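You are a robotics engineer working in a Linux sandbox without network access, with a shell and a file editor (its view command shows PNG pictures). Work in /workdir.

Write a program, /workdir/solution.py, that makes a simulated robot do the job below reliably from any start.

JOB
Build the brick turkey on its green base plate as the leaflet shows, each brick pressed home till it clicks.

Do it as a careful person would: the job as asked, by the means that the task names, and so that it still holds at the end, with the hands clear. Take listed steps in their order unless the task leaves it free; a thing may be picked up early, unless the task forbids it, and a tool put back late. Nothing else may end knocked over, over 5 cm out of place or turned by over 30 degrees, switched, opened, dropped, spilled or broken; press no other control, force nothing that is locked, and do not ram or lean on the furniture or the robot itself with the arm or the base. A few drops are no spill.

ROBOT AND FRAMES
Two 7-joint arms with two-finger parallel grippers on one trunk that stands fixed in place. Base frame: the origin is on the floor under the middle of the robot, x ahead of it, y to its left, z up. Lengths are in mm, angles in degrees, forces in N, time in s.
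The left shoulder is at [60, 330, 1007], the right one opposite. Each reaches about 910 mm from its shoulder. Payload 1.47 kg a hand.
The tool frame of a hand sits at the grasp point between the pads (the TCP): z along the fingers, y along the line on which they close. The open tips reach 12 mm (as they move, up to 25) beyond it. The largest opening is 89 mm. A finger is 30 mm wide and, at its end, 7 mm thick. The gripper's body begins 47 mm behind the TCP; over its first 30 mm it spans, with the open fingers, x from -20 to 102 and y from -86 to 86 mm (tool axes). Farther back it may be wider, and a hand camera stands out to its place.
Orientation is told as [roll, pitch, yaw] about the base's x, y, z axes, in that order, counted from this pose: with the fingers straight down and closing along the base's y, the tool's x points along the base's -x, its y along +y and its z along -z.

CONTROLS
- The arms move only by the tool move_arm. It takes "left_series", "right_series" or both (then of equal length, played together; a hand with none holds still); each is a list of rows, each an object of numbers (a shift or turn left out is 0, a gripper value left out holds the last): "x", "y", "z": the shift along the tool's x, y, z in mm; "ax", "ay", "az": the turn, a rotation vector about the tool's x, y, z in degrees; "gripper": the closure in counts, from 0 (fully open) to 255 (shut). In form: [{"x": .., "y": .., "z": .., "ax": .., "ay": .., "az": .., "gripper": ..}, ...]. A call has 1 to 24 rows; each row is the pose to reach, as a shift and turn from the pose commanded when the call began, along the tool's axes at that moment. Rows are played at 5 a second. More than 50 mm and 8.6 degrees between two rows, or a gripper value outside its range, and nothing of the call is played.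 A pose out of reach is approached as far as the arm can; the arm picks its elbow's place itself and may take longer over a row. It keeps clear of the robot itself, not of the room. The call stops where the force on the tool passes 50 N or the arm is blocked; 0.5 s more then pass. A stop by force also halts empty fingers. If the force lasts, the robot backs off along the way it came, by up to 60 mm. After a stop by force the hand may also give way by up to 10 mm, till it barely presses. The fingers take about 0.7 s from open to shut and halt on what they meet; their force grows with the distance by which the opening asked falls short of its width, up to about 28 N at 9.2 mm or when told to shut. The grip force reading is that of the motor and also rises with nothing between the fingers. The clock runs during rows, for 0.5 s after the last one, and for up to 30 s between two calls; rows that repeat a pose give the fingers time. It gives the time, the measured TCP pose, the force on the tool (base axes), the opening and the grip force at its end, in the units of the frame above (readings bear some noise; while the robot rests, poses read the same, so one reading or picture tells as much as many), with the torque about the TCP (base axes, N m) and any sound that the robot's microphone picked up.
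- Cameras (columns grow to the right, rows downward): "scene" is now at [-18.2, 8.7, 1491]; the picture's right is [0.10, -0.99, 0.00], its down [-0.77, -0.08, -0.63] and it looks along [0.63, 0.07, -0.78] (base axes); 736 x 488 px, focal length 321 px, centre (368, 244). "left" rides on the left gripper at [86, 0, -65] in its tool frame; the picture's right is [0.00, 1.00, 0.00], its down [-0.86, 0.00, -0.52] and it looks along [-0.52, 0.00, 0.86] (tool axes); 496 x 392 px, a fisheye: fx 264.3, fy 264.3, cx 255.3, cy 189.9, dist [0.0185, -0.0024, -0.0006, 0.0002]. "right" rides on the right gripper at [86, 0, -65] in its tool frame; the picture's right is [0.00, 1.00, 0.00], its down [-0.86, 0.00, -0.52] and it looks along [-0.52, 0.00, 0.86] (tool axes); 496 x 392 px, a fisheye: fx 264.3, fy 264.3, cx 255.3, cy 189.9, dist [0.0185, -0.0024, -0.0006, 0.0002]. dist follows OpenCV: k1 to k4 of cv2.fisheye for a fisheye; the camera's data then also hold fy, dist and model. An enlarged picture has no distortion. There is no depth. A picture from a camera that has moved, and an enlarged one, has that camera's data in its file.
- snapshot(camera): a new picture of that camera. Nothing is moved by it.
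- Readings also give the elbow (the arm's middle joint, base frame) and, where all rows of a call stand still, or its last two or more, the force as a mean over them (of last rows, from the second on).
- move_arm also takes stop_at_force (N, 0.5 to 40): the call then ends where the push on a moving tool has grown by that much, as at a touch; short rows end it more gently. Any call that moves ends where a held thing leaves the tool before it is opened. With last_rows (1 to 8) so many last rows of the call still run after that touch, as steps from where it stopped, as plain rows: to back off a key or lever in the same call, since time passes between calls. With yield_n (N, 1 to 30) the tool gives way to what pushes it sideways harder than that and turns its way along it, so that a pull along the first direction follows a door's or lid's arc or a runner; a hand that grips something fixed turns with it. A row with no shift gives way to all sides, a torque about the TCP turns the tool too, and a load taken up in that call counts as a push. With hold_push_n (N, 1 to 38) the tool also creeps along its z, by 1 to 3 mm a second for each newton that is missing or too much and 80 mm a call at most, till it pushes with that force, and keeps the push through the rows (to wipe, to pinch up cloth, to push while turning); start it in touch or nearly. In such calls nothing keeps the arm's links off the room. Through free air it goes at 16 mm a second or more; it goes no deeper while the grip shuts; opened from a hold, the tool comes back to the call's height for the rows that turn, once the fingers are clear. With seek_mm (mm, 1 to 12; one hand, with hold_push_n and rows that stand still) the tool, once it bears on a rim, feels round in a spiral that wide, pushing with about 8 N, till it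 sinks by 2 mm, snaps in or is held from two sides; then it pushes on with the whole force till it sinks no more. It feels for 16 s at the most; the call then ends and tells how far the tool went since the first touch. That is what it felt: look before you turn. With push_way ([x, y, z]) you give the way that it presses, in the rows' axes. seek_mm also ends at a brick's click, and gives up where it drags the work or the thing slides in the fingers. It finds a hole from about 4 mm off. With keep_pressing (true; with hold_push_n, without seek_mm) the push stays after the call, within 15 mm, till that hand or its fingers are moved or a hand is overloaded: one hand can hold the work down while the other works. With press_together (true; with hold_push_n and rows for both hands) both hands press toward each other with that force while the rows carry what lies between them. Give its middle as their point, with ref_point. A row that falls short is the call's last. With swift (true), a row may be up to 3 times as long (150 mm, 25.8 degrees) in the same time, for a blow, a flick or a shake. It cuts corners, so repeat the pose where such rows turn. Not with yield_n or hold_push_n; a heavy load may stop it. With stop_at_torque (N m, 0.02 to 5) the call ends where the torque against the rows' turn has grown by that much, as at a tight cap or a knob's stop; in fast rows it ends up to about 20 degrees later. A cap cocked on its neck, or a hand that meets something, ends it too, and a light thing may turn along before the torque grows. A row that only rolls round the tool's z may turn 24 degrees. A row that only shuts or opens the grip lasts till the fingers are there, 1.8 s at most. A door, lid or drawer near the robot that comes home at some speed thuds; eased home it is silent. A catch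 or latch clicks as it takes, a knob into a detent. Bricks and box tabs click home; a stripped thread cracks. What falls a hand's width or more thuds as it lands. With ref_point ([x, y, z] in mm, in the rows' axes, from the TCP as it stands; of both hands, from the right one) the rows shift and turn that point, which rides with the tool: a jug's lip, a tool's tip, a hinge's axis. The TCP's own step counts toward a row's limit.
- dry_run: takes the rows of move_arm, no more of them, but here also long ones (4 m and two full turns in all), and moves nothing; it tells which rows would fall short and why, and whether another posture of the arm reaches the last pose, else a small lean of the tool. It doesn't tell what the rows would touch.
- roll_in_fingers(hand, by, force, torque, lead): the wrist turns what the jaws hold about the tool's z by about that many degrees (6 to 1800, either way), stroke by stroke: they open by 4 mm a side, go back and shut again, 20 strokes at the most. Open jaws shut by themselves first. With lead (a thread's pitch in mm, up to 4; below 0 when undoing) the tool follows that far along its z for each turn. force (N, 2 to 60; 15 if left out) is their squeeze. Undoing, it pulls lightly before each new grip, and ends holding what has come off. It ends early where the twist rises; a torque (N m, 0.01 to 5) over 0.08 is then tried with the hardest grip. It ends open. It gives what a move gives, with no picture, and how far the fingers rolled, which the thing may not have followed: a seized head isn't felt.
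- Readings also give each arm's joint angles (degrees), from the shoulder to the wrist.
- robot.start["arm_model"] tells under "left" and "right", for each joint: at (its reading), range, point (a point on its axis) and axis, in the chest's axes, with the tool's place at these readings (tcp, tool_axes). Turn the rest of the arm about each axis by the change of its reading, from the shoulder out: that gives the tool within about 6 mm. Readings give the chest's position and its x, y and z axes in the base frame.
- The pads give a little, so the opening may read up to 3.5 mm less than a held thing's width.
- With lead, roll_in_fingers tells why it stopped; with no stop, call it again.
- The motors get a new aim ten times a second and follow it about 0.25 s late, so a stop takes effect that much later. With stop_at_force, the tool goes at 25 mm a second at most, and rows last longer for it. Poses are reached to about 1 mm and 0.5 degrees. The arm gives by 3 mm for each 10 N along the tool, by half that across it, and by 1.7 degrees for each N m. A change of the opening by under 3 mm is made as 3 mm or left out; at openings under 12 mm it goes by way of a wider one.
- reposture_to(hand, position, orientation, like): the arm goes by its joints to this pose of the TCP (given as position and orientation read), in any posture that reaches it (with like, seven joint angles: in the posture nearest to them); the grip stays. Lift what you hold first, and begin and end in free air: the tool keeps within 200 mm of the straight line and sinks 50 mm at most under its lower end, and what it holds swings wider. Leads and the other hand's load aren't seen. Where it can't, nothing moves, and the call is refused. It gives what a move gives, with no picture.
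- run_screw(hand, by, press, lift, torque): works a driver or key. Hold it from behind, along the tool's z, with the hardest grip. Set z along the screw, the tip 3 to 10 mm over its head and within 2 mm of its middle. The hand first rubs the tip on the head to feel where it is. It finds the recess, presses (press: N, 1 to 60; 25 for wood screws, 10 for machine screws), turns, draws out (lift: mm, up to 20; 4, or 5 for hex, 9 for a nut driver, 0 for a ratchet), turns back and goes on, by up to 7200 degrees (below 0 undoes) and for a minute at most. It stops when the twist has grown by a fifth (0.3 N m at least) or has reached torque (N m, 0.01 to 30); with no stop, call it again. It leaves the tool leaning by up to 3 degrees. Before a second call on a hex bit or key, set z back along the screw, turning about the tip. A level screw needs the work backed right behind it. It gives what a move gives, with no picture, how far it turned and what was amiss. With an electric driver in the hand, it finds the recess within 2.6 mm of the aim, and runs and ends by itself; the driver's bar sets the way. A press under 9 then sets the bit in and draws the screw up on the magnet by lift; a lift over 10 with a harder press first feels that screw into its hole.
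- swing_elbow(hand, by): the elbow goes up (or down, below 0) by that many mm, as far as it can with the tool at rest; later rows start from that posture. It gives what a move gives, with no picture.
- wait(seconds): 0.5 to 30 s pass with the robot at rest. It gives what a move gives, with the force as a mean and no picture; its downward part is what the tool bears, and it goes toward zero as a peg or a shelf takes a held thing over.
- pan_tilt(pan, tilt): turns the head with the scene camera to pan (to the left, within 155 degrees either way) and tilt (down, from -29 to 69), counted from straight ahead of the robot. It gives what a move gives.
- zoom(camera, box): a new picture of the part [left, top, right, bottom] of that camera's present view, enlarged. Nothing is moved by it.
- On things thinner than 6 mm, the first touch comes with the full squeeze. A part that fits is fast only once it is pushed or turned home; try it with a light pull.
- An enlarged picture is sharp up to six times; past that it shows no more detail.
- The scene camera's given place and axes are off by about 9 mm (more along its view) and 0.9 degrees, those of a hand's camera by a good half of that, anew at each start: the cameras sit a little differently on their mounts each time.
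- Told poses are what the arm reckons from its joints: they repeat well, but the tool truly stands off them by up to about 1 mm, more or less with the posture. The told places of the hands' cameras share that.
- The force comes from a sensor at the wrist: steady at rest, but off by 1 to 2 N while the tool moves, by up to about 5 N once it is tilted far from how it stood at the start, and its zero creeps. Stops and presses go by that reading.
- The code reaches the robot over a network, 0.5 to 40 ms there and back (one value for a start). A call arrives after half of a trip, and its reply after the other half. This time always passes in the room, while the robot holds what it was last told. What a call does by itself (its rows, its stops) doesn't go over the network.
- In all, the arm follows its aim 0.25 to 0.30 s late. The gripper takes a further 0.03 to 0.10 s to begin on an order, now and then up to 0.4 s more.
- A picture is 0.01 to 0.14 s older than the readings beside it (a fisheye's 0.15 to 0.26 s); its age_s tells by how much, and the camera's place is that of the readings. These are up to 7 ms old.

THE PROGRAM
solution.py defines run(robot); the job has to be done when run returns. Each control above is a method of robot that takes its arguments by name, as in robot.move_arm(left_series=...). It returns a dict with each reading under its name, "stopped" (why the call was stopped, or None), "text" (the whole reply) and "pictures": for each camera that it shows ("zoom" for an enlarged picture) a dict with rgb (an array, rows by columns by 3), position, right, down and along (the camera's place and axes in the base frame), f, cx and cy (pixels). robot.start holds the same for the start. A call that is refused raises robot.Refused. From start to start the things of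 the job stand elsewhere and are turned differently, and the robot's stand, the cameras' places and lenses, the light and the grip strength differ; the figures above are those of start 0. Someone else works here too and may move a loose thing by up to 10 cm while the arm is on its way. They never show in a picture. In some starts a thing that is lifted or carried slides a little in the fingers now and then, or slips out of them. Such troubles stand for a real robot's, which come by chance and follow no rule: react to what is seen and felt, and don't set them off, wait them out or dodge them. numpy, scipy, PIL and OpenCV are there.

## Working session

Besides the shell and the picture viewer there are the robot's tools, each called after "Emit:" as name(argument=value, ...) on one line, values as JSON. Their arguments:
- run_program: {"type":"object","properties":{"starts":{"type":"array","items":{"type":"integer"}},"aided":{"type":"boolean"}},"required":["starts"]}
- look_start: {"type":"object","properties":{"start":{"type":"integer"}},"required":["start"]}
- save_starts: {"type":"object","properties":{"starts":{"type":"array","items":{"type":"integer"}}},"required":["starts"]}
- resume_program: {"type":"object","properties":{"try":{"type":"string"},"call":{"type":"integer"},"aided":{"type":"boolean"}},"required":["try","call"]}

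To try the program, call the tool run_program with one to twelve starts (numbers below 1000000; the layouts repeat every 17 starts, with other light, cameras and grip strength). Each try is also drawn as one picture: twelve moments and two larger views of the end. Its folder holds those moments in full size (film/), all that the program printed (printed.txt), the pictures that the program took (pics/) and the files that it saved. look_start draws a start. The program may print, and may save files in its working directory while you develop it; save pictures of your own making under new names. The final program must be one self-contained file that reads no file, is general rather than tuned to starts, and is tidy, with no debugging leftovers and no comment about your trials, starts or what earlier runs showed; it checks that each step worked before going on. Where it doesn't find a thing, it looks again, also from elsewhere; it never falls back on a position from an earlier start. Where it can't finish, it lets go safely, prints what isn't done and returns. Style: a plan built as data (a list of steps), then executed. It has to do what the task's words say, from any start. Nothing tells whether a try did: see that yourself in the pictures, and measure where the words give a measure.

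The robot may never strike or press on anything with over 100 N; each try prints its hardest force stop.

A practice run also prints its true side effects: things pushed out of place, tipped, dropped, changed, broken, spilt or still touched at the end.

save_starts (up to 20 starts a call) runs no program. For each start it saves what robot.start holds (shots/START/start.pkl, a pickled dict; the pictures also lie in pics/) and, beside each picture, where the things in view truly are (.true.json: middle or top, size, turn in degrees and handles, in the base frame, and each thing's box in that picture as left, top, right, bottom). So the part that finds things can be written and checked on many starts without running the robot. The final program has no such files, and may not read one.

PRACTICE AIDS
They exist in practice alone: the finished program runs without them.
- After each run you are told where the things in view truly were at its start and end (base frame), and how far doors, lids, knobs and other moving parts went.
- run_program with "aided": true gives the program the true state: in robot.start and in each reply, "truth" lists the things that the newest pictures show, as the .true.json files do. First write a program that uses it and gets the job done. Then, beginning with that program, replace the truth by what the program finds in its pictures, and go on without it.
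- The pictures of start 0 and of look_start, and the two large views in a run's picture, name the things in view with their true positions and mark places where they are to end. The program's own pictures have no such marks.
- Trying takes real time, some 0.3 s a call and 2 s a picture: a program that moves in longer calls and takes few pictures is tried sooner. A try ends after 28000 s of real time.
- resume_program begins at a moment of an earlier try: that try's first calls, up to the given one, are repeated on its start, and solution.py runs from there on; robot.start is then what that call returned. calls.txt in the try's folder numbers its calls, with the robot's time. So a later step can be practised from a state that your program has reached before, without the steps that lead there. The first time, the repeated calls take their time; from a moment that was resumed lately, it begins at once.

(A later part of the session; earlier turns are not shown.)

Emit:
run_program(starts=[121,122,123,124,125,126,127,128,129,130,131,132])

```text
start 121: the program ran to its end; ended at 570 s after 363 calls; force stops 0; side effects: none; picture: runs/039_start121/film.png
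truly, at the start (base frame, mm): green base plate middle [634.0, -4.0, 753.0], turned 148.0 degrees; orange two-by-four building plate middle [459.0, 227.0, 753.0], turned 89.0 degrees; brown two-by-four brick middle [413.0, -189.0, 760.0], turned 99.0 degrees; brown two-by-four brick middle [608.0, -395.0, 760.0], turned 94.0 degrees; red two-by-three brick middle [550.0, -253.0, 760.0], turned 80.0 degrees; red two-by-three brick middle [609.0, 263.0, 760.0], turned 94.0 degrees; brown two-by-four brick middle [584.0, -145.0, 760.0], turned 65.0 degrees; orange two-by-four brick middle [623.0, -299.0, 760.0], turned -159.0 degrees; orange two-by-four brick middle [540.0, 199.0, 760.0], turned -81.0 degrees; yellow two-by-four brick middle [444.0, 451.0, 752.0], turned 32.0 degrees; yellow two-by-two sloped brick middle [410.0, 80.0, 760.0], turned 32.0 degrees; yellow two-by-two sloped brick middle [649.0, 195.0, 760.0], turned -134.0 degrees; red two-by-two brick middle [520.0, 312.0, 760.0], turned -158.0 degrees; yellow two-by-three building plate middle [664.0, 338.0, 753.0], turned -30.0 degrees; brown two-by-two brick middle [591.0, 106.0, 760.0], turned 90.0 degrees; black round brick middle [515.0, 95.0, 760.0], turned 148.0 degrees
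truly, at the end (base frame, mm): green base plate middle [592.0, -2.0, 753.0], turned 150.0 degrees; orange two-by-four building plate middle [608.0, 26.0, 760.0], turned 150.0 degrees; brown two-by-four brick middle [576.0, -30.0, 766.0], turned 150.0 degrees; brown two-by-four brick middle [592.0, -2.0, 766.0], turned 150.0 degrees; red two-by-three brick middle [597.0, -42.0, 785.0], turned 150.0 degrees; red two-by-three brick middle [555.0, -18.0, 785.0], turned 150.0 degrees; brown two-by-four brick middle [592.0, -2.0, 785.0], turned 150.0 degrees; orange two-by-four brick middle [548.0, -14.0, 804.0], turned -30.0 degrees; orange two-by-four brick middle [603.0, -46.0, 805.0], turned 150.0 degrees; yellow two-by-four brick middle [576.0, -30.0, 824.0], turned -30.0 degrees; yellow two-by-two sloped brick middle [617.0, -54.0, 824.0], turned -30.0 degrees; yellow two-by-two sloped brick middle [534.0, -5.0, 824.0], turned 150.0 degrees; red two-by-two brick middle [592.0, -2.0, 805.0], turned -120.0 degrees; yellow two-by-three building plate middle [596.0, 5.0, 817.0], turned 60.0 degrees; brown two-by-two brick middle [592.0, -2.0, 830.0], turned 60.0 degrees; black round brick middle [592.0, -2.0, 849.0], turned 150.0 degrees
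The turkey is built.

start 122: the program ran to its end; ended at 555 s after 351 calls; force stops 0; side effects: none; picture: runs/039_start122/film.png
truly, at the start (base frame, mm): green base plate middle [599.0, -30.0, 753.0], turned -133.0 degrees; orange two-by-four building plate middle [439.0, 244.0, 753.0], turned -105.0 degrees; brown two-by-four brick middle [415.0, -65.0, 760.0], turned 108.0 degrees; brown two-by-four brick middle [564.0, -363.0, 760.0], turned 23.0 degrees; red two-by-three brick middle [599.0, -207.0, 760.0], turned 165.0 degrees; red two-by-three brick middle [610.0, 178.0, 760.0], turned -58.0 degrees; brown two-by-four brick middle [560.0, -145.0, 760.0], turned -172.0 degrees; orange two-by-four brick middle [632.0, -287.0, 760.0], turned -166.0 degrees; orange two-by-four brick middle [410.0, 330.0, 760.0], turned -164.0 degrees; yellow two-by-four brick middle [542.0, 329.0, 760.0], turned -58.0 degrees; yellow two-by-two sloped brick middle [414.0, 38.0, 760.0], turned -5.0 degrees; yellow two-by-two sloped brick middle [655.0, 252.0, 760.0], turned 40.0 degrees; red two-by-two brick middle [616.0, 357.0, 760.0], turned -103.0 degrees; yellow two-by-three building plate middle [465.0, 420.0, 745.0], turned 84.0 degrees; brown two-by-two brick middle [614.0, 114.0, 760.0], turned 119.0 degrees; black round brick middle [523.0, 99.0, 760.0], turned 143.0 degrees
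truly, at the end (base frame, mm): green base plate middle [590.0, -29.0, 753.0], turned -133.0 degrees; orange two-by-four building plate middle [613.0, -51.0, 760.0], turned -133.0 degrees; brown two-by-four brick middle [567.0, -7.0, 766.0], turned 47.0 degrees; brown two-by-four brick middle [590.0, -29.0, 785.0], turned 47.0 degrees; red two-by-three brick middle [583.0, 11.0, 785.0], turned -133.0 degrees; red two-by-three brick middle [550.0, -24.0, 785.0], turned -133.0 degrees; brown two-by-four brick middle [590.0, -29.0, 766.0], turned -133.0 degrees; orange two-by-four brick middle [545.0, -30.0, 804.0], turned -133.0 degrees; orange two-by-four brick middle [589.0, 17.0, 805.0], turned -133.0 degrees; yellow two-by-four brick middle [567.0, -7.0, 824.0], turned -133.0 degrees; yellow two-by-two sloped brick middle [534.0, -42.0, 824.0], turned -133.0 degrees; yellow two-by-two sloped brick middle [600.0, 28.0, 824.0], turned 47.0 degrees; red two-by-two brick middle [590.0, -29.0, 805.0], turned -133.0 degrees; yellow two-by-three building plate middle [596.0, -34.0, 817.0], turned -43.0 degrees; brown two-by-two brick middle [590.0, -29.0, 830.0], turned 47.0 degrees; black round brick middle [590.0, -29.0, 849.0], turned 47.0 degrees
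The turkey is built.

start 123: the program ran to its end; ended at 721 s after 427 calls; force stops 5, the hardest at 50 N; side effects: none; picture: runs/039_start123/film.png
truly, at the start (base frame, mm): green base plate middle [629.0, -100.0, 753.0], turned 149.0 degrees; orange two-by-four building plate middle [759.0, 131.0, 753.0], turned -7.0 degrees; brown two-by-four brick middle [536.0, -239.0, 760.0], turned 23.0 degrees; brown two-by-four brick middle [588.0, -409.0, 760.0], turned -138.0 degrees; red two-by-three brick middle [515.0, -350.0, 760.0], turned 58.0 degrees; red two-by-three brick middle [726.0, 200.0, 760.0], turned 67.0 degrees; brown two-by-four brick middle [699.0, -224.0, 760.0], turned 167.0 degrees; orange two-by-four brick middle [724.0, -317.0, 760.0], turned 143.0 degrees; orange two-by-four brick middle [624.0, 162.0, 760.0], turned 88.0 degrees; yellow two-by-four brick middle [566.0, 380.0, 752.0], turned 175.0 degrees; yellow two-by-two sloped brick middle [535.0, 39.0, 760.0], turned 119.0 degrees; yellow two-by-two sloped brick middle [525.0, 118.0, 760.0], turned -141.0 degrees; red two-by-two brick middle [671.0, 284.0, 760.0], turned 69.0 degrees; yellow two-by-three building plate middle [526.0, 295.0, 753.0], turned 148.0 degrees; brown two-by-two brick middle [691.0, 56.0, 760.0], turned 90.0 degrees; black round brick middle [596.0, 45.0, 760.0], turned 63.0 degrees
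truly, at the end (base frame, mm): green base plate middle [568.0, 108.0, 753.0], turned 157.0 degrees; orange two-by-four building plate middle [580.0, 137.0, 760.0], turned -23.0 degrees; brown two-by-four brick middle [568.0, 109.0, 786.0], turned -23.0 degrees; brown two-by-four brick middle [555.0, 78.0, 766.0], turned -23.0 degrees; red two-by-three brick middle [577.0, 69.0, 785.0], turned 157.0 degrees; red two-by-three brick middle [533.0, 88.0, 786.0], turned 157.0 degrees; brown two-by-four brick middle [568.0, 108.0, 767.0], turned 157.0 degrees; orange two-by-four brick middle [585.0, 65.0, 804.0], turned 157.0 degrees; orange two-by-four brick middle [526.0, 90.0, 806.0], turned 157.0 degrees; yellow two-by-four brick middle [556.0, 78.0, 825.0], turned 157.0 degrees; yellow two-by-two sloped brick middle [512.0, 96.0, 825.0], turned 157.0 degrees; yellow two-by-two sloped brick middle [601.0, 59.0, 823.0], turned -23.0 degrees; red two-by-two brick middle [569.0, 111.0, 807.0], turned 157.0 degrees; yellow two-by-three building plate middle [573.0, 121.0, 818.0], turned -113.0 degrees; brown two-by-two brick middle [571.0, 116.0, 832.0], turned 67.0 degrees; black round brick middle [624.0, 11.0, 760.0], turned 55.0 degrees
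step 10 (brown 2x2 brick): the model isn't where it was
step 10 (brown 2x2 brick): stopped in row 8 (left hand): the force on the tool passed its limit at 50 N (the readings are from after the stop); the commanded pose is now the measured one
step 10 (brown 2x2 brick): stopped in row 5 (left hand): the force on the tool passed its limit at 50 N (the readings are from after the stop); the commanded pose is now the measured one
step 10 (brown 2x2 brick): stopped in row 5 (left hand): the force on the tool passed its limit at 50 N (the readings are from after the stop); the commanded pose is now the measured one
step 10 (brown 2x2 brick): stopped in row 5 (left hand): the force on the tool passed its limit at 50 N (the readings are from after the stop); the commanded pose is now the measured one
step 10 (brown 2x2 brick): stopped in row 5 (left hand): the force on the tool passed its limit at 50 N (the readings are from after the stop); the commanded pose is now the measured one
step 10 (brown 2x2 brick): the black round brick isn't where it was
step 10 (brown 2x2 brick): the brown 2x2 brick isn't where it was put
Not done: step 10 (brown 2x2 brick), step 11 (black round brick), pressing 4 of the bricks home

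start 124: the program ran to its end; ended at 520 s after 336 calls; force stops 0; side effects: none; picture: runs/039_start124/film.png
truly, at the start (base frame, mm): green base plate middle [516.0, -42.0, 753.0], turned -172.0 degrees; orange two-by-four building plate middle [626.0, 266.0, 753.0], turned 42.0 degrees; brown two-by-four brick middle [360.0, -195.0, 760.0], turned 29.0 degrees; brown two-by-four brick middle [417.0, -423.0, 760.0], turned -22.0 degrees; red two-by-three brick middle [499.0, -272.0, 760.0], turned -113.0 degrees; red two-by-three brick middle [362.0, 163.0, 760.0], turned 101.0 degrees; brown two-by-four brick middle [482.0, -150.0, 760.0], turned 110.0 degrees; orange two-by-four brick middle [375.0, -285.0, 760.0], turned -106.0 degrees; orange two-by-four brick middle [457.0, 208.0, 760.0], turned 88.0 degrees; yellow two-by-four brick middle [394.0, 350.0, 760.0], turned 89.0 degrees; yellow two-by-two sloped brick middle [346.0, 14.0, 760.0], turned 124.0 degrees; yellow two-by-two sloped brick middle [626.0, 160.0, 760.0], turned -81.0 degrees; red two-by-two brick middle [532.0, 352.0, 760.0], turned 10.0 degrees; yellow two-by-three building plate middle [522.0, 448.0, 745.0], turned -146.0 degrees; brown two-by-two brick middle [484.0, 98.0, 760.0], turned 90.0 degrees; black round brick middle [433.0, 81.0, 760.0], turned -75.0 degrees
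truly, at the end (base frame, mm): green base plate middle [512.0, -43.0, 753.0], turned -173.0 degrees; orange two-by-four building plate middle [516.0, -74.0, 760.0], turned 7.0 degrees; brown two-by-four brick middle [508.0, -11.0, 766.0], turned 7.0 degrees; brown two-by-four brick middle [512.0, -43.0, 785.0], turned 7.0 degrees; red two-by-three brick middle [532.0, -8.0, 785.0], turned -173.0 degrees; red two-by-three brick middle [484.0, -14.0, 785.0], turned -173.0 degrees; brown two-by-four brick middle [512.0, -43.0, 766.0], turned -173.0 degrees; orange two-by-four brick middle [476.0, -15.0, 805.0], turned 7.0 degrees; orange two-by-four brick middle [540.0, -7.0, 804.0], turned 7.0 degrees; yellow two-by-four brick middle [508.0, -11.0, 824.0], turned 7.0 degrees; yellow two-by-two sloped brick middle [556.0, -5.0, 824.0], turned 7.0 degrees; yellow two-by-two sloped brick middle [460.0, -17.0, 824.0], turned -173.0 degrees; red two-by-two brick middle [512.0, -43.0, 805.0], turned 7.0 degrees; yellow two-by-three building plate middle [513.0, -51.0, 817.0], turned 97.0 degrees; brown two-by-two brick middle [512.0, -43.0, 830.0], turned 7.0 degrees; black round brick middle [512.0, -43.0, 849.0], turned 7.0 degrees
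The turkey is built.

start 125: the program ran to its end; ended at 540 s after 360 calls; force stops 0; side effects: none; picture: runs/039_start125/film.png
truly, at the start (base frame, mm): green base plate middle [457.0, -39.0, 753.0], turned -98.0 degrees; orange two-by-four building plate middle [408.0, 155.0, 753.0], turned -94.0 degrees; brown two-by-four brick middle [386.0, -211.0, 760.0], turned -6.0 degrees; brown two-by-four brick middle [438.0, -427.0, 760.0], turned 10.0 degrees; red two-by-three brick middle [524.0, -317.0, 760.0], turned 28.0 degrees; red two-by-three brick middle [513.0, 151.0, 760.0], turned 41.0 degrees; brown two-by-four brick middle [494.0, -197.0, 760.0], turned 126.0 degrees; orange two-by-four brick middle [379.0, -315.0, 760.0], turned -103.0 degrees; orange two-by-four brick middle [590.0, 113.0, 760.0], turned 148.0 degrees; yellow two-by-four brick middle [566.0, 293.0, 760.0], turned 36.0 degrees; yellow two-by-two sloped brick middle [413.0, 88.0, 760.0], turned 85.0 degrees; yellow two-by-two sloped brick middle [630.0, 195.0, 760.0], turned 32.0 degrees; red two-by-two brick middle [516.0, 367.0, 752.0], turned -96.0 degrees; yellow two-by-three building plate middle [485.0, 282.0, 753.0], turned -41.0 degrees; brown two-by-two brick middle [572.0, 48.0, 760.0], turned 16.0 degrees; black round brick middle [482.0, 66.0, 760.0], turned -94.0 degrees
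truly, at the end (base frame, mm): green base plate middle [454.0, -42.0, 753.0], turned -98.0 degrees; orange two-by-four building plate middle [486.0, -46.0, 760.0], turned -98.0 degrees; brown two-by-four brick middle [422.0, -38.0, 766.0], turned 82.0 degrees; brown two-by-four brick middle [454.0, -42.0, 785.0], turned 82.0 degrees; red two-by-three brick middle [426.0, -14.0, 785.0], turned 82.0 degrees; red two-by-three brick middle [419.0, -62.0, 785.0], turned 82.0 degrees; brown two-by-four brick middle [454.0, -42.0, 766.0], turned -98.0 degrees; orange two-by-four brick middle [427.0, -6.0, 805.0], turned -98.0 degrees; orange two-by-four brick middle [418.0, -69.0, 804.0], turned 82.0 degrees; yellow two-by-four brick middle [423.0, -38.0, 824.0], turned 82.0 degrees; yellow two-by-two sloped brick middle [429.0, 10.0, 824.0], turned 82.0 degrees; yellow two-by-two sloped brick middle [416.0, -85.0, 824.0], turned -98.0 degrees; red two-by-two brick middle [454.0, -42.0, 805.0], turned 172.0 degrees; yellow two-by-three building plate middle [462.0, -43.0, 817.0], turned -8.0 degrees; brown two-by-two brick middle [454.0, -42.0, 830.0], turned -8.0 degrees; black round brick middle [454.0, -42.0, 849.0], turned -98.0 degrees
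step 3 (brown 2x4 brick): the brown 2x4 brick isn't where it was
The turkey is built.

start 126: the program ran to its end; ended at 596 s after 378 calls; force stops 0; side effects: none; picture: runs/039_start126/film.png
truly, at the start (base frame, mm): green base plate middle [564.0, -7.0, 753.0], turned -154.0 degrees; orange two-by-four building plate middle [509.0, 227.0, 753.0], turned 89.0 degrees; brown two-by-four brick middle [464.0, -157.0, 760.0], turned 160.0 degrees; brown two-by-four brick middle [554.0, -401.0, 760.0], turned -87.0 degrees; red two-by-three brick middle [629.0, -231.0, 760.0], turned 66.0 degrees; red two-by-three brick middle [661.0, 207.0, 760.0], turned 94.0 degrees; brown two-by-four brick middle [636.0, -154.0, 760.0], turned 64.0 degrees; orange two-by-four brick middle [483.0, -407.0, 760.0], turned -149.0 degrees; orange two-by-four brick middle [574.0, 212.0, 760.0], turned 88.0 degrees; yellow two-by-four brick middle [698.0, 370.0, 760.0], turned -110.0 degrees; yellow two-by-two sloped brick middle [442.0, 363.0, 756.0], turned 83.0 degrees; yellow two-by-two sloped brick middle [724.0, 175.0, 760.0], turned 160.0 degrees; red two-by-two brick middle [601.0, 420.0, 752.0], turned -6.0 degrees; yellow two-by-three building plate middle [707.0, 276.0, 753.0], turned 117.0 degrees; brown two-by-two brick middle [641.0, 106.0, 760.0], turned 90.0 degrees; black round brick middle [573.0, 126.0, 760.0], turned -92.0 degrees
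truly, at the end (base frame, mm): green base plate middle [559.0, -9.0, 753.0], turned -154.0 degrees; orange two-by-four building plate middle [573.0, -38.0, 760.0], turned 26.0 degrees; brown two-by-four brick middle [559.0, -9.0, 766.0], turned -154.0 degrees; brown two-by-four brick middle [545.0, 20.0, 766.0], turned 26.0 degrees; red two-by-three brick middle [523.0, 9.0, 785.0], turned 26.0 degrees; red two-by-three brick middle [566.0, 30.0, 785.0], turned 26.0 degrees; brown two-by-four brick middle [559.0, -9.0, 785.0], turned 26.0 degrees; orange two-by-four brick middle [574.0, 34.0, 805.0], turned -154.0 degrees; orange two-by-four brick middle [516.0, 5.0, 804.0], turned 26.0 degrees; yellow two-by-four brick middle [545.0, 20.0, 824.0], turned -154.0 degrees; yellow two-by-two sloped brick middle [502.0, -2.0, 824.0], turned -154.0 degrees; yellow two-by-two sloped brick middle [588.0, 41.0, 824.0], turned 26.0 degrees; red two-by-two brick middle [559.0, -9.0, 805.0], turned 26.0 degrees; yellow two-by-three building plate middle [562.0, -16.0, 817.0], turned 116.0 degrees; brown two-by-two brick middle [559.0, -9.0, 830.0], turned 26.0 degrees; black round brick middle [559.0, -10.0, 849.0], turned 116.0 degrees
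step 5 (brown 2x4 brick): the brown 2x4 brick isn't where it was
step 6 (orange 2x4 brick): stopped in row 10 (right hand): the held thing left the tool; the commanded pose is now the measured one
The turkey is built.

start 127: the program ran to its end; ended at 558 s after 369 calls; force stops 0; side effects: none; picture: runs/039_start127/film.png
truly, at the start (base frame, mm): green base plate middle [667.0, 95.0, 753.0], turned -95.0 degrees; orange two-by-four building plate middle [469.0, 407.0, 753.0], turned 154.0 degrees; brown two-by-four brick middle [496.0, 133.0, 760.0], turned -71.0 degrees; brown two-by-four brick middle [626.0, -251.0, 760.0], turned 85.0 degrees; red two-by-three brick middle [690.0, -178.0, 760.0], turned -50.0 degrees; red two-by-three brick middle [722.0, 285.0, 760.0], turned 62.0 degrees; brown two-by-four brick middle [611.0, -69.0, 760.0], turned -97.0 degrees; orange two-by-four brick middle [539.0, -139.0, 760.0], turned -64.0 degrees; orange two-by-four brick middle [561.0, 363.0, 760.0], turned 56.0 degrees; yellow two-by-four brick middle [705.0, 421.0, 760.0], turned 172.0 degrees; yellow two-by-two sloped brick middle [441.0, 218.0, 757.0], turned 144.0 degrees; yellow two-by-two sloped brick middle [659.0, 316.0, 760.0], turned -75.0 degrees; red two-by-two brick middle [700.0, 473.0, 760.0], turned -11.0 degrees; yellow two-by-three building plate middle [570.0, 490.0, 750.0], turned 93.0 degrees; brown two-by-two brick middle [641.0, 206.0, 760.0], turned 90.0 degrees; black round brick middle [540.0, -59.0, 760.0], turned -123.0 degrees
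truly, at the end (base frame, mm): green base plate middle [571.0, 54.0, 753.0], turned -94.0 degrees; orange two-by-four building plate middle [603.0, 52.0, 760.0], turned 86.0 degrees; brown two-by-four brick middle [539.0, 56.0, 766.0], turned -94.0 degrees; brown two-by-four brick middle [571.0, 54.0, 785.0], turned 86.0 degrees; red two-by-three brick middle [541.0, 80.0, 785.0], turned -94.0 degrees; red two-by-three brick middle [538.0, 32.0, 785.0], turned 86.0 degrees; brown two-by-four brick middle [571.0, 54.0, 766.0], turned -94.0 degrees; orange two-by-four brick middle [537.0, 24.0, 804.0], turned -94.0 degrees; orange two-by-four brick middle [542.0, 88.0, 805.0], turned 86.0 degrees; yellow two-by-four brick middle [539.0, 56.0, 824.0], turned 86.0 degrees; yellow two-by-two sloped brick middle [543.0, 104.0, 824.0], turned 86.0 degrees; yellow two-by-two sloped brick middle [536.0, 8.0, 824.0], turned -94.0 degrees; red two-by-two brick middle [571.0, 54.0, 804.0], turned -4.0 degrees; yellow two-by-three building plate middle [579.0, 53.0, 817.0], turned -4.0 degrees; brown two-by-two brick middle [572.0, 54.0, 830.0], turned 86.0 degrees; black round brick middle [572.0, 54.0, 849.0], turned -4.0 degrees
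The turkey is built.

start 128: the program ran to its end; ended at 560 s after 360 calls; force stops 0; side effects: none; picture: runs/039_start128/film.png
truly, at the start (base frame, mm): green base plate middle [601.0, 4.0, 753.0], turned -126.0 degrees; orange two-by-four building plate middle [681.0, 279.0, 753.0], turned -156.0 degrees; brown two-by-four brick middle [407.0, -117.0, 760.0], turned 83.0 degrees; brown two-by-four brick middle [543.0, -341.0, 760.0], turned 76.0 degrees; red two-by-three brick middle [657.0, -157.0, 760.0], turned 118.0 degrees; red two-by-three brick middle [457.0, 273.0, 760.0], turned 66.0 degrees; brown two-by-four brick middle [585.0, -124.0, 760.0], turned 168.0 degrees; orange two-by-four brick middle [427.0, -305.0, 760.0], turned -44.0 degrees; orange two-by-four brick middle [588.0, 317.0, 760.0], turned 88.0 degrees; yellow two-by-four brick middle [493.0, 395.0, 760.0], turned -131.0 degrees; yellow two-by-two sloped brick middle [395.0, 403.0, 757.0], turned 7.0 degrees; yellow two-by-two sloped brick middle [609.0, 226.0, 760.0], turned -147.0 degrees; red two-by-two brick middle [625.0, 478.0, 752.0], turned 69.0 degrees; yellow two-by-three building plate middle [458.0, 483.0, 745.0], turned -41.0 degrees; brown two-by-two brick middle [617.0, 169.0, 760.0], turned -104.0 degrees; black round brick middle [560.0, 140.0, 760.0], turned -87.0 degrees
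truly, at the end (base frame, mm): green base plate middle [598.0, 8.0, 753.0], turned -125.0 degrees; orange two-by-four building plate middle [625.0, -10.0, 760.0], turned -125.0 degrees; brown two-by-four brick middle [598.0, 8.0, 766.0], turned 55.0 degrees; brown two-by-four brick middle [598.0, 8.0, 785.0], turned 55.0 degrees; red two-by-three brick middle [586.0, 46.0, 785.0], turned 55.0 degrees; red two-by-three brick middle [558.0, 7.0, 785.0], turned 55.0 degrees; brown two-by-four brick middle [572.0, 26.0, 766.0], turned -125.0 degrees; orange two-by-four brick middle [554.0, 0.0, 805.0], turned 55.0 degrees; orange two-by-four brick middle [590.0, 53.0, 805.0], turned 55.0 degrees; yellow two-by-four brick middle [572.0, 26.0, 824.0], turned -125.0 degrees; yellow two-by-two sloped brick middle [545.0, -13.0, 824.0], turned -125.0 degrees; yellow two-by-two sloped brick middle [600.0, 66.0, 824.0], turned 55.0 degrees; red two-by-two brick middle [598.0, 8.0, 805.0], turned 145.0 degrees; yellow two-by-three building plate middle [605.0, 4.0, 817.0], turned -35.0 degrees; brown two-by-two brick middle [599.0, 8.0, 830.0], turned -125.0 degrees; black round brick middle [599.0, 8.0, 849.0], turned 145.0 degrees
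The turkey is built.

start 129: the program ran to its end; ended at 550 s after 352 calls; force stops 0; side effects: none; picture: runs/039_start129/film.png
truly, at the start (base frame, mm): green base plate middle [555.0, -25.0, 753.0], turned 90.0 degrees; orange two-by-four building plate middle [459.0, 227.0, 753.0], turned 89.0 degrees; brown two-by-four brick middle [427.0, -194.0, 760.0], turned 117.0 degrees; brown two-by-four brick middle [503.0, -499.0, 752.0], turned 151.0 degrees; red two-by-three brick middle [481.0, -275.0, 760.0], turned -61.0 degrees; red two-by-three brick middle [620.0, 267.0, 760.0], turned 120.0 degrees; brown two-by-four brick middle [556.0, -137.0, 760.0], turned 121.0 degrees; orange two-by-four brick middle [617.0, -273.0, 760.0], turned 139.0 degrees; orange two-by-four brick middle [550.0, 193.0, 760.0], turned 161.0 degrees; yellow two-by-four brick middle [683.0, 311.0, 760.0], turned -100.0 degrees; yellow two-by-two sloped brick middle [396.0, 203.0, 757.0], turned -111.0 degrees; yellow two-by-two sloped brick middle [625.0, 197.0, 760.0], turned 176.0 degrees; red two-by-two brick middle [622.0, 341.0, 760.0], turned -167.0 degrees; yellow two-by-three building plate middle [643.0, 431.0, 745.0], turned 23.0 degrees; brown two-by-two brick middle [610.0, 93.0, 760.0], turned -88.0 degrees; black round brick middle [499.0, 83.0, 760.0], turned 115.0 degrees
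truly, at the end (base frame, mm): green base plate middle [558.0, -28.0, 753.0], turned 90.0 degrees; orange two-by-four building plate middle [590.0, -28.0, 760.0], turned 90.0 degrees; brown two-by-four brick middle [558.0, -28.0, 766.0], turned -90.0 degrees; brown two-by-four brick middle [558.0, -28.0, 785.0], turned 90.0 degrees; red two-by-three brick middle [526.0, -4.0, 785.0], turned -90.0 degrees; red two-by-three brick middle [526.0, -52.0, 786.0], turned 90.0 degrees; brown two-by-four brick middle [526.0, -28.0, 766.0], turned 90.0 degrees; orange two-by-four brick middle [526.0, -60.0, 805.0], turned 90.0 degrees; orange two-by-four brick middle [526.0, 4.0, 804.0], turned -90.0 degrees; yellow two-by-four brick middle [526.0, -28.0, 824.0], turned -90.0 degrees; yellow two-by-two sloped brick middle [526.0, -76.0, 824.0], turned -90.0 degrees; yellow two-by-two sloped brick middle [526.0, 20.0, 824.0], turned 90.0 degrees; red two-by-two brick middle [558.0, -28.0, 805.0], turned 180.0 degrees; yellow two-by-three building plate middle [566.0, -28.0, 817.0], turned 0.0 degrees; brown two-by-two brick middle [558.0, -28.0, 830.0], turned -90.0 degrees; black round brick middle [558.0, -28.0, 849.0], turned 0.0 degrees
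The turkey is built.

start 130: the program ran to its end; ended at 544 s after 357 calls; force stops 0; side effects: none; picture: runs/039_start130/film.png
truly, at the start (base frame, mm): green base plate middle [624.0, 136.0, 753.0], turned 133.0 degrees; orange two-by-four building plate middle [696.0, 391.0, 753.0], turned -78.0 degrees; brown two-by-four brick middle [490.0, 219.0, 760.0], turned 72.0 degrees; brown two-by-four brick middle [622.0, -260.0, 760.0], turned 18.0 degrees; red two-by-three brick middle [666.0, -167.0, 760.0], turned 25.0 degrees; red two-by-three brick middle [705.0, 315.0, 760.0], turned -41.0 degrees; brown two-by-four brick middle [580.0, -4.0, 760.0], turned -30.0 degrees; orange two-by-four brick middle [472.0, -160.0, 760.0], turned -75.0 degrees; orange two-by-four brick middle [545.0, 365.0, 760.0], turned 84.0 degrees; yellow two-by-four brick middle [530.0, 539.0, 758.0], turned -111.0 degrees; yellow two-by-two sloped brick middle [447.0, 43.0, 757.0], turned 74.0 degrees; yellow two-by-two sloped brick middle [641.0, 324.0, 760.0], turned 92.0 degrees; red two-by-two brick middle [700.0, 475.0, 760.0], turned 107.0 degrees; yellow two-by-three building plate middle [665.0, 603.0, 745.0], turned -53.0 degrees; brown two-by-two brick middle [641.0, 256.0, 760.0], turned 90.0 degrees; black round brick middle [586.0, 282.0, 760.0], turned -158.0 degrees
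truly, at the end (base frame, mm): green base plate middle [538.0, 81.0, 753.0], turned 133.0 degrees; orange two-by-four building plate middle [561.0, 103.0, 760.0], turned -47.0 degrees; brown two-by-four brick middle [538.0, 81.0, 766.0], turned 133.0 degrees; brown two-by-four brick middle [538.0, 81.0, 785.0], turned -47.0 degrees; red two-by-three brick middle [498.0, 76.0, 785.0], turned 133.0 degrees; red two-by-three brick middle [531.0, 41.0, 785.0], turned -47.0 degrees; brown two-by-four brick middle [514.0, 59.0, 766.0], turned -47.0 degrees; orange two-by-four brick middle [536.0, 35.0, 805.0], turned -47.0 degrees; orange two-by-four brick middle [492.0, 82.0, 804.0], turned 133.0 degrees; yellow two-by-four brick middle [514.0, 59.0, 824.0], turned 133.0 degrees; yellow two-by-two sloped brick middle [481.0, 94.0, 824.0], turned 133.0 degrees; yellow two-by-two sloped brick middle [547.0, 24.0, 824.0], turned -47.0 degrees; red two-by-two brick middle [538.0, 81.0, 805.0], turned 133.0 degrees; yellow two-by-three building plate middle [544.0, 86.0, 817.0], turned -137.0 degrees; brown two-by-two brick middle [538.0, 81.0, 830.0], turned 43.0 degrees; black round brick middle [538.0, 81.0, 849.0], turned -137.0 degrees
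The turkey is built.

start 131: the program ran to its end; ended at 649 s after 419 calls; force stops 0; side effects: none; picture: runs/039_start131/film.png
truly, at the start (base frame, mm): green base plate middle [687.0, -89.0, 753.0], turned -134.0 degrees; orange two-by-four building plate middle [559.0, 177.0, 753.0], turned 89.0 degrees; brown two-by-four brick middle [493.0, -242.0, 757.0], turned -72.0 degrees; brown two-by-four brick middle [684.0, -422.0, 760.0], turned 72.0 degrees; red two-by-three brick middle [681.0, -304.0, 760.0], turned -119.0 degrees; red two-by-three brick middle [697.0, 110.0, 760.0], turned -15.0 degrees; brown two-by-four brick middle [664.0, -221.0, 760.0], turned 10.0 degrees; orange two-by-four brick middle [512.0, -334.0, 760.0], turned 39.0 degrees; orange two-by-four brick middle [624.0, 162.0, 760.0], turned 88.0 degrees; yellow two-by-four brick middle [568.0, 396.0, 752.0], turned 10.0 degrees; yellow two-by-two sloped brick middle [531.0, -10.0, 760.0], turned 88.0 degrees; yellow two-by-two sloped brick middle [777.0, 151.0, 760.0], turned 120.0 degrees; red two-by-two brick middle [790.0, 297.0, 760.0], turned 138.0 degrees; yellow two-by-three building plate middle [555.0, 273.0, 753.0], turned -91.0 degrees; brown two-by-two brick middle [725.0, 56.0, 760.0], turned -71.0 degrees; black round brick middle [623.0, 76.0, 760.0], turned -92.0 degrees
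truly, at the end (base frame, mm): green base plate middle [583.0, -27.0, 753.0], turned -134.0 degrees; orange two-by-four building plate middle [606.0, -49.0, 760.0], turned 46.0 degrees; brown two-by-four brick middle [583.0, -27.0, 785.0], turned -134.0 degrees; brown two-by-four brick middle [583.0, -27.0, 766.0], turned 46.0 degrees; red two-by-three brick middle [544.0, -22.0, 785.0], turned 46.0 degrees; red two-by-three brick middle [577.0, 13.0, 785.0], turned 46.0 degrees; brown two-by-four brick middle [560.0, -5.0, 766.0], turned 46.0 degrees; orange two-by-four brick middle [583.0, 18.0, 804.0], turned 46.0 degrees; orange two-by-four brick middle [538.0, -27.0, 805.0], turned 46.0 degrees; yellow two-by-four brick middle [560.0, -4.0, 824.0], turned 46.0 degrees; yellow two-by-two sloped brick middle [527.0, -39.0, 824.0], turned -134.0 degrees; yellow two-by-two sloped brick middle [594.0, 30.0, 824.0], turned 46.0 degrees; red two-by-two brick middle [583.0, -27.0, 805.0], turned 136.0 degrees; yellow two-by-three building plate middle [589.0, -33.0, 817.0], turned -44.0 degrees; brown two-by-two brick middle [583.0, -27.0, 830.0], turned -44.0 degrees; black round brick middle [584.0, -27.0, 849.0], turned 136.0 degrees
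The turkey is built.

start 132: the program ran to its end; ended at 627 s after 387 calls; force stops 0; side effects: none; picture: runs/039_start132/film.png
truly, at the start (base frame, mm): green base plate middle [659.0, -85.0, 753.0], turned 61.0 degrees; orange two-by-four building plate middle [740.0, 133.0, 753.0], turned -171.0 degrees; brown two-by-four brick middle [526.0, -91.0, 760.0], turned -4.0 degrees; brown two-by-four brick middle [582.0, -438.0, 760.0], turned 84.0 degrees; red two-by-three brick middle [498.0, -323.0, 760.0], turned 111.0 degrees; red two-by-three brick middle [680.0, 213.0, 760.0], turned 119.0 degrees; brown two-by-four brick middle [534.0, -199.0, 760.0], turned -15.0 degrees; orange two-by-four brick middle [668.0, -278.0, 760.0], turned -33.0 degrees; orange two-by-four brick middle [647.0, 130.0, 760.0], turned 144.0 degrees; yellow two-by-four brick middle [722.0, 298.0, 760.0], turned -82.0 degrees; yellow two-by-two sloped brick middle [516.0, 27.0, 760.0], turned 153.0 degrees; yellow two-by-two sloped brick middle [466.0, 160.0, 760.0], turned 45.0 degrees; red two-by-two brick middle [577.0, 238.0, 760.0], turned -36.0 degrees; yellow two-by-three building plate middle [516.0, 350.0, 750.0], turned 52.0 degrees; brown two-by-two brick middle [641.0, 56.0, 760.0], turned 90.0 degrees; black round brick middle [573.0, 76.0, 760.0], turned -92.0 degrees
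truly, at the end (base frame, mm): green base plate middle [574.0, -50.0, 753.0], turned 60.0 degrees; orange two-by-four building plate middle [601.0, -66.0, 760.0], turned -120.0 degrees; brown two-by-four brick middle [546.0, -34.0, 766.0], turned 60.0 degrees; brown two-by-four brick middle [574.0, -50.0, 785.0], turned 60.0 degrees; red two-by-three brick middle [534.0, -54.0, 785.0], turned 60.0 degrees; red two-by-three brick middle [558.0, -13.0, 785.0], turned 59.0 degrees; brown two-by-four brick middle [574.0, -50.0, 766.0], turned -120.0 degrees; orange two-by-four brick middle [530.0, -61.0, 805.0], turned 60.0 degrees; orange two-by-four brick middle [562.0, -6.0, 804.0], turned 59.0 degrees; yellow two-by-four brick middle [546.0, -34.0, 824.0], turned -121.0 degrees; yellow two-by-two sloped brick middle [571.0, 8.0, 824.0], turned 59.0 degrees; yellow two-by-two sloped brick middle [522.0, -75.0, 824.0], turned -120.0 degrees; red two-by-two brick middle [574.0, -50.0, 805.0], turned -30.0 degrees; yellow two-by-three building plate middle [581.0, -54.0, 817.0], turned -30.0 degrees; brown two-by-two brick middle [574.0, -50.0, 830.0], turned 60.0 degrees; black round brick middle [574.0, -50.0, 849.0], turned 150.0 degrees
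The turkey is built.
```

```bash
cd /workdir && cp solution.py dev/solution_039.py && cat dev/ppics.py && sed -n '270,430p' runs/039_start123/calls.txt | tr '\n' ';' | cut -c1-5000; ls runs/039_start123 runs/039_start123/film
```

```text
import sys,json,glob,os,numpy as np,cv2
np.set_printoptions(suppress=True,precision=2)
d=glob.glob('/workdir/runs/'+sys.argv[1]+'*')[0]
zs=[int(l.split()[0]) for l in open(d+'/calls.txt') if 'zoom' in l]; ts={int(l.split()[0]):l.split()[1] for l in open(d+'/calls.txt')}
fs=sorted(glob.glob(d+'/pics/*zoom.json'))
M={}
for n,f in zip(zs,fs):
    M[n]=f
if len(sys.argv)>2 and sys.argv[2]=='list':
    print(len(zs),len(fs))
    for n,f in M.items():
        j=json.load(open(f))
        if n>=int(sys.argv[3]) and j['position'][2]<1400: print(n,ts[n],os.path.basename(f),np.round(j['position']).astype(int),np.array(j['along']))
else:
    ims=[]
    for n in sys.argv[2:]:
        im=cv2.imread(M[int(n)][:-4]+'png'); S=int(os.environ.get('S',480)); k=S/max(im.shape[:2]); im=cv2.resize(im,None,fx=k,fy=k,interpolation=cv2.INTER_AREA)
        o=np.zeros((S,S,3),np.uint8); o[:im.shape[0],:im.shape[1]]=im; cv2.putText(o,f'{n} {ts[int(n)]}s',(6,24),0,.8,(255,255,255),2); ims.append(o)
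    C=int(os.environ.get('C',4))
    while len(ims)%C: ims.append(ims[0]*0)
    cv2.imwrite('/workdir/pics/a.png',np.vstack([np.hstack(ims[i:i+C]) for i in range(0,len(ims),C)]))
270 430.2 s wait;271 430.2 s zoom;272 431.1 s move_arm;273 432.9 s move_arm;274 433.8 s move_arm;275 435.1 s move_arm;276 439.4 s move_arm;277 440.5 s wait;278 440.5 s zoom;279 442.0 s move_arm;280 443.7 s move_arm;281 444.7 s move_arm;282 446.1 s move_arm;283 450.8 s move_arm;284 452.0 s move_arm;285 452.8 s move_arm;286 457.4 s move_arm;287 458.8 s move_arm;288 459.9 s reposture_to;289 463.4 s move_arm;290 464.5 s wait;291 464.5 s zoom;292 465.4 s move_arm;293 467.1 s move_arm;294 468.4 s move_arm;295 471.4 s move_arm;296 472.4 s wait;297 472.4 s zoom;298 474.0 s move_arm;299 475.8 s move_arm;300 476.7 s move_arm;301 478.1 s move_arm;302 481.8 s move_arm;303 483.1 s move_arm;304 484.6 s move_arm;305 489.4 s move_arm;306 493.3 s move_arm;307 494.4 s wait;308 494.4 s zoom;309 495.4 s move_arm;310 497.0 s move_arm;311 498.0 s move_arm;312 499.0 s move_arm;313 500.3 s move_arm;314 503.8 s move_arm;315 504.9 s wait;316 504.9 s zoom;317 506.7 s move_arm;318 509.3 s move_arm;319 510.2 s move_arm;320 511.1 s move_arm;321 512.6 s move_arm;322 517.1 s move_arm;323 518.4 s move_arm;324 519.9 s move_arm;325 524.5 s move_arm;326 525.5 s wait;327 525.5 s zoom;328 526.5 s move_arm;329 529.4 s move_arm;330 530.3 s move_arm;331 531.6 s move_arm;332 535.5 s move_arm;333 536.6 s wait;334 536.6 s zoom;335 538.4 s move_arm;336 540.1 s move_arm;337 541.0 s move_arm;338 542.0 s move_arm;339 543.0 s move_arm;340 543.9 s move_arm;341 544.9 s move_arm;342 546.1 s move_arm;343 550.2 s move_arm;344 551.5 s move_arm;345 553.0 s move_arm;346 556.4 s move_arm;347 557.4 s wait;348 557.4 s zoom;349 559.1 s move_arm;350 561.7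 s move_arm;351 562.9 s move_arm;352 565.3 s move_arm;353 566.3 s wait;354 566.3 s zoom;355 568.2 s move_arm;356 569.2 s wait;357 569.3 s zoom;358 571.2 s move_arm;359 572.7 s move_arm;360 573.7 s move_arm;361 574.9 s move_arm;362 579.5 s move_arm;363 580.2 s move_arm;364 581.5 s move_arm;365 582.3 s move_arm;366 583.6 s move_arm;367 584.6 s wait;368 584.6 s zoom;369 585.8 s move_arm;370 587.3 s move_arm;371 588.6 s move_arm;372 590.1 s move_arm;373 591.2 s wait;374 591.2 s zoom;375 592.9 s move_arm;376 595.2 s move_arm;377 596.0 s move_arm;378 597.8 s move_arm;379 598.6 s move_arm;380 600.3 s move_arm;381 601.1 s move_arm;382 602.8 s move_arm;383 603.7 s move_arm;384 605.3 s move_arm;385 606.3 s move_arm;386 607.9 s move_arm;387 608.8 s move_arm;388 609.8 s move_arm;389 610.7 s move_arm;390 614.9 s move_arm;391 616.3 s reposture_to;392 616.3 s zoom;393 616.6 s zoom;394 620.6 s zoom;395 620.7 s zoom;396 620.8 s zoom;397 626.3 s move_arm;398 627.2 s move_arm;399 628.2 s wait;400 628.2 s zoom;401 658.2 s move_arm;402 659.2 s wait;403 659.2 s zoom;404 664.7 s move_arm;405 665.7 s wait;406 665.7 s zoom;407 682.7 s move_arm;408 683.5 s move_arm;409 684.5 s wait;410 684.5 s zoom;411 687.9 s move_arm;412 693.2 s move_arm;413 694.2 s move_arm;414 694.2 s zoom;415 694.5 s zoom;416 698.6 s zoom;417 698.6 s zoom;418 698.7 s zoom;419 704.2 s move_arm;420 705.2 s wait;421 705.3 s zoom;422 713.0 s move_arm;423 714.0 s wait;424 714.0 s zoom;425 714.9 s move_arm;426 719.4 s move_arm;427 721.3 s reposture_to;
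runs/039_start123:
calls.txt
film
film.png
pics
printed.txt
solution.py

runs/039_start123/film:
00_0s.png
01_25s.png
02_79s.png
03_105s.png
04_134s.png
05_168s.png
06_234s.png
07_294s.png
08_364s.png
09_452s.png
10_626s.png
11_721s.png
```

View /workdir/runs/039_start123/film.png

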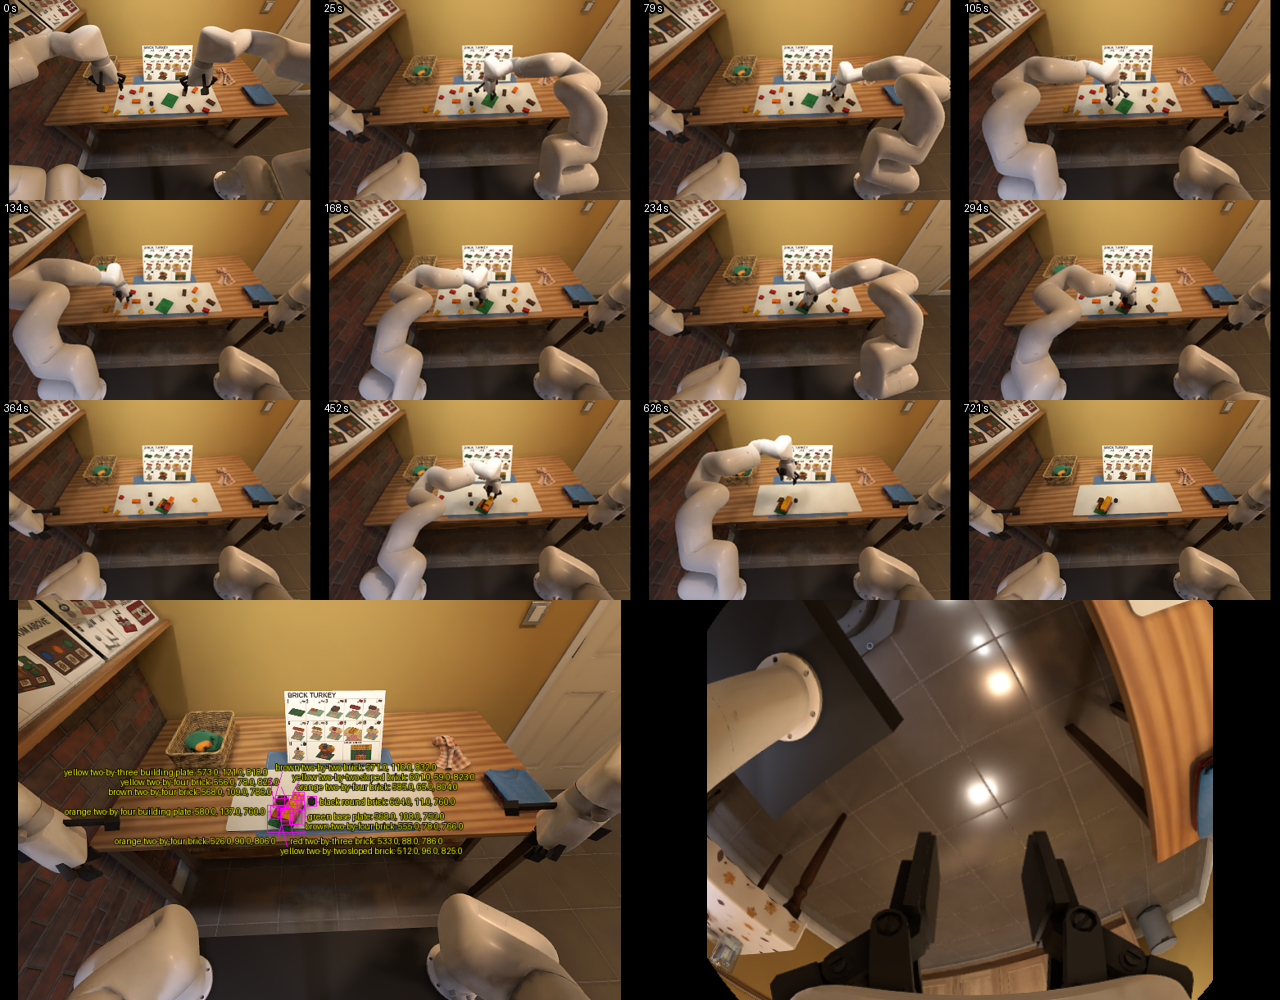

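```bash
cd /workdir && python3 dev/ppics.py 039_start123 list 300; python3 dev/ppics.py 039_start123 327 334 348 354 357 368 374 400
```

```text
73 73
308 494.4 349_zoom.json [754 253 890] [-0.48  0.18 -0.86]
316 504.9 358_zoom.json [617  28 945] [-0.26 -0.45 -0.85]
327 525.5 369_zoom.json [592 250 884] [-0.44  0.28 -0.86]
334 536.6 377_zoom.json [615  22 939] [-0.27 -0.44 -0.86]
348 557.4 391_zoom.json [686 143 892] [ 0.03 -0.5  -0.87]
354 566.3 398_zoom.json [614  26 948] [-0.26 -0.44 -0.86]
357 569.3 401_zoom.json [613  25 954] [-0.27 -0.44 -0.86]
368 584.6 412_zoom.json [611  24 949] [-0.27 -0.45 -0.85]
374 591.2 418_zoom.json [615  25 946] [-0.27 -0.44 -0.86]
400 628.2 446_zoom.json [ 713  -28 1013] [-0.45  0.25 -0.86]
403 659.2 449_zoom.json [ 740  102 1012] [-0.49  0.16 -0.86]
406 665.7 453_zoom.json [604 186 958] [-0.2  -0.48 -0.86]
410 684.5 457_zoom.json [635 -81 839] [-0.26  0.82 -0.51]
421 705.3 469_zoom.json [ 644   74 1012] [-0.47  0.21 -0.86]
424 714.0 472_zoom.json [603 188 958] [-0.2  -0.48 -0.85]
```

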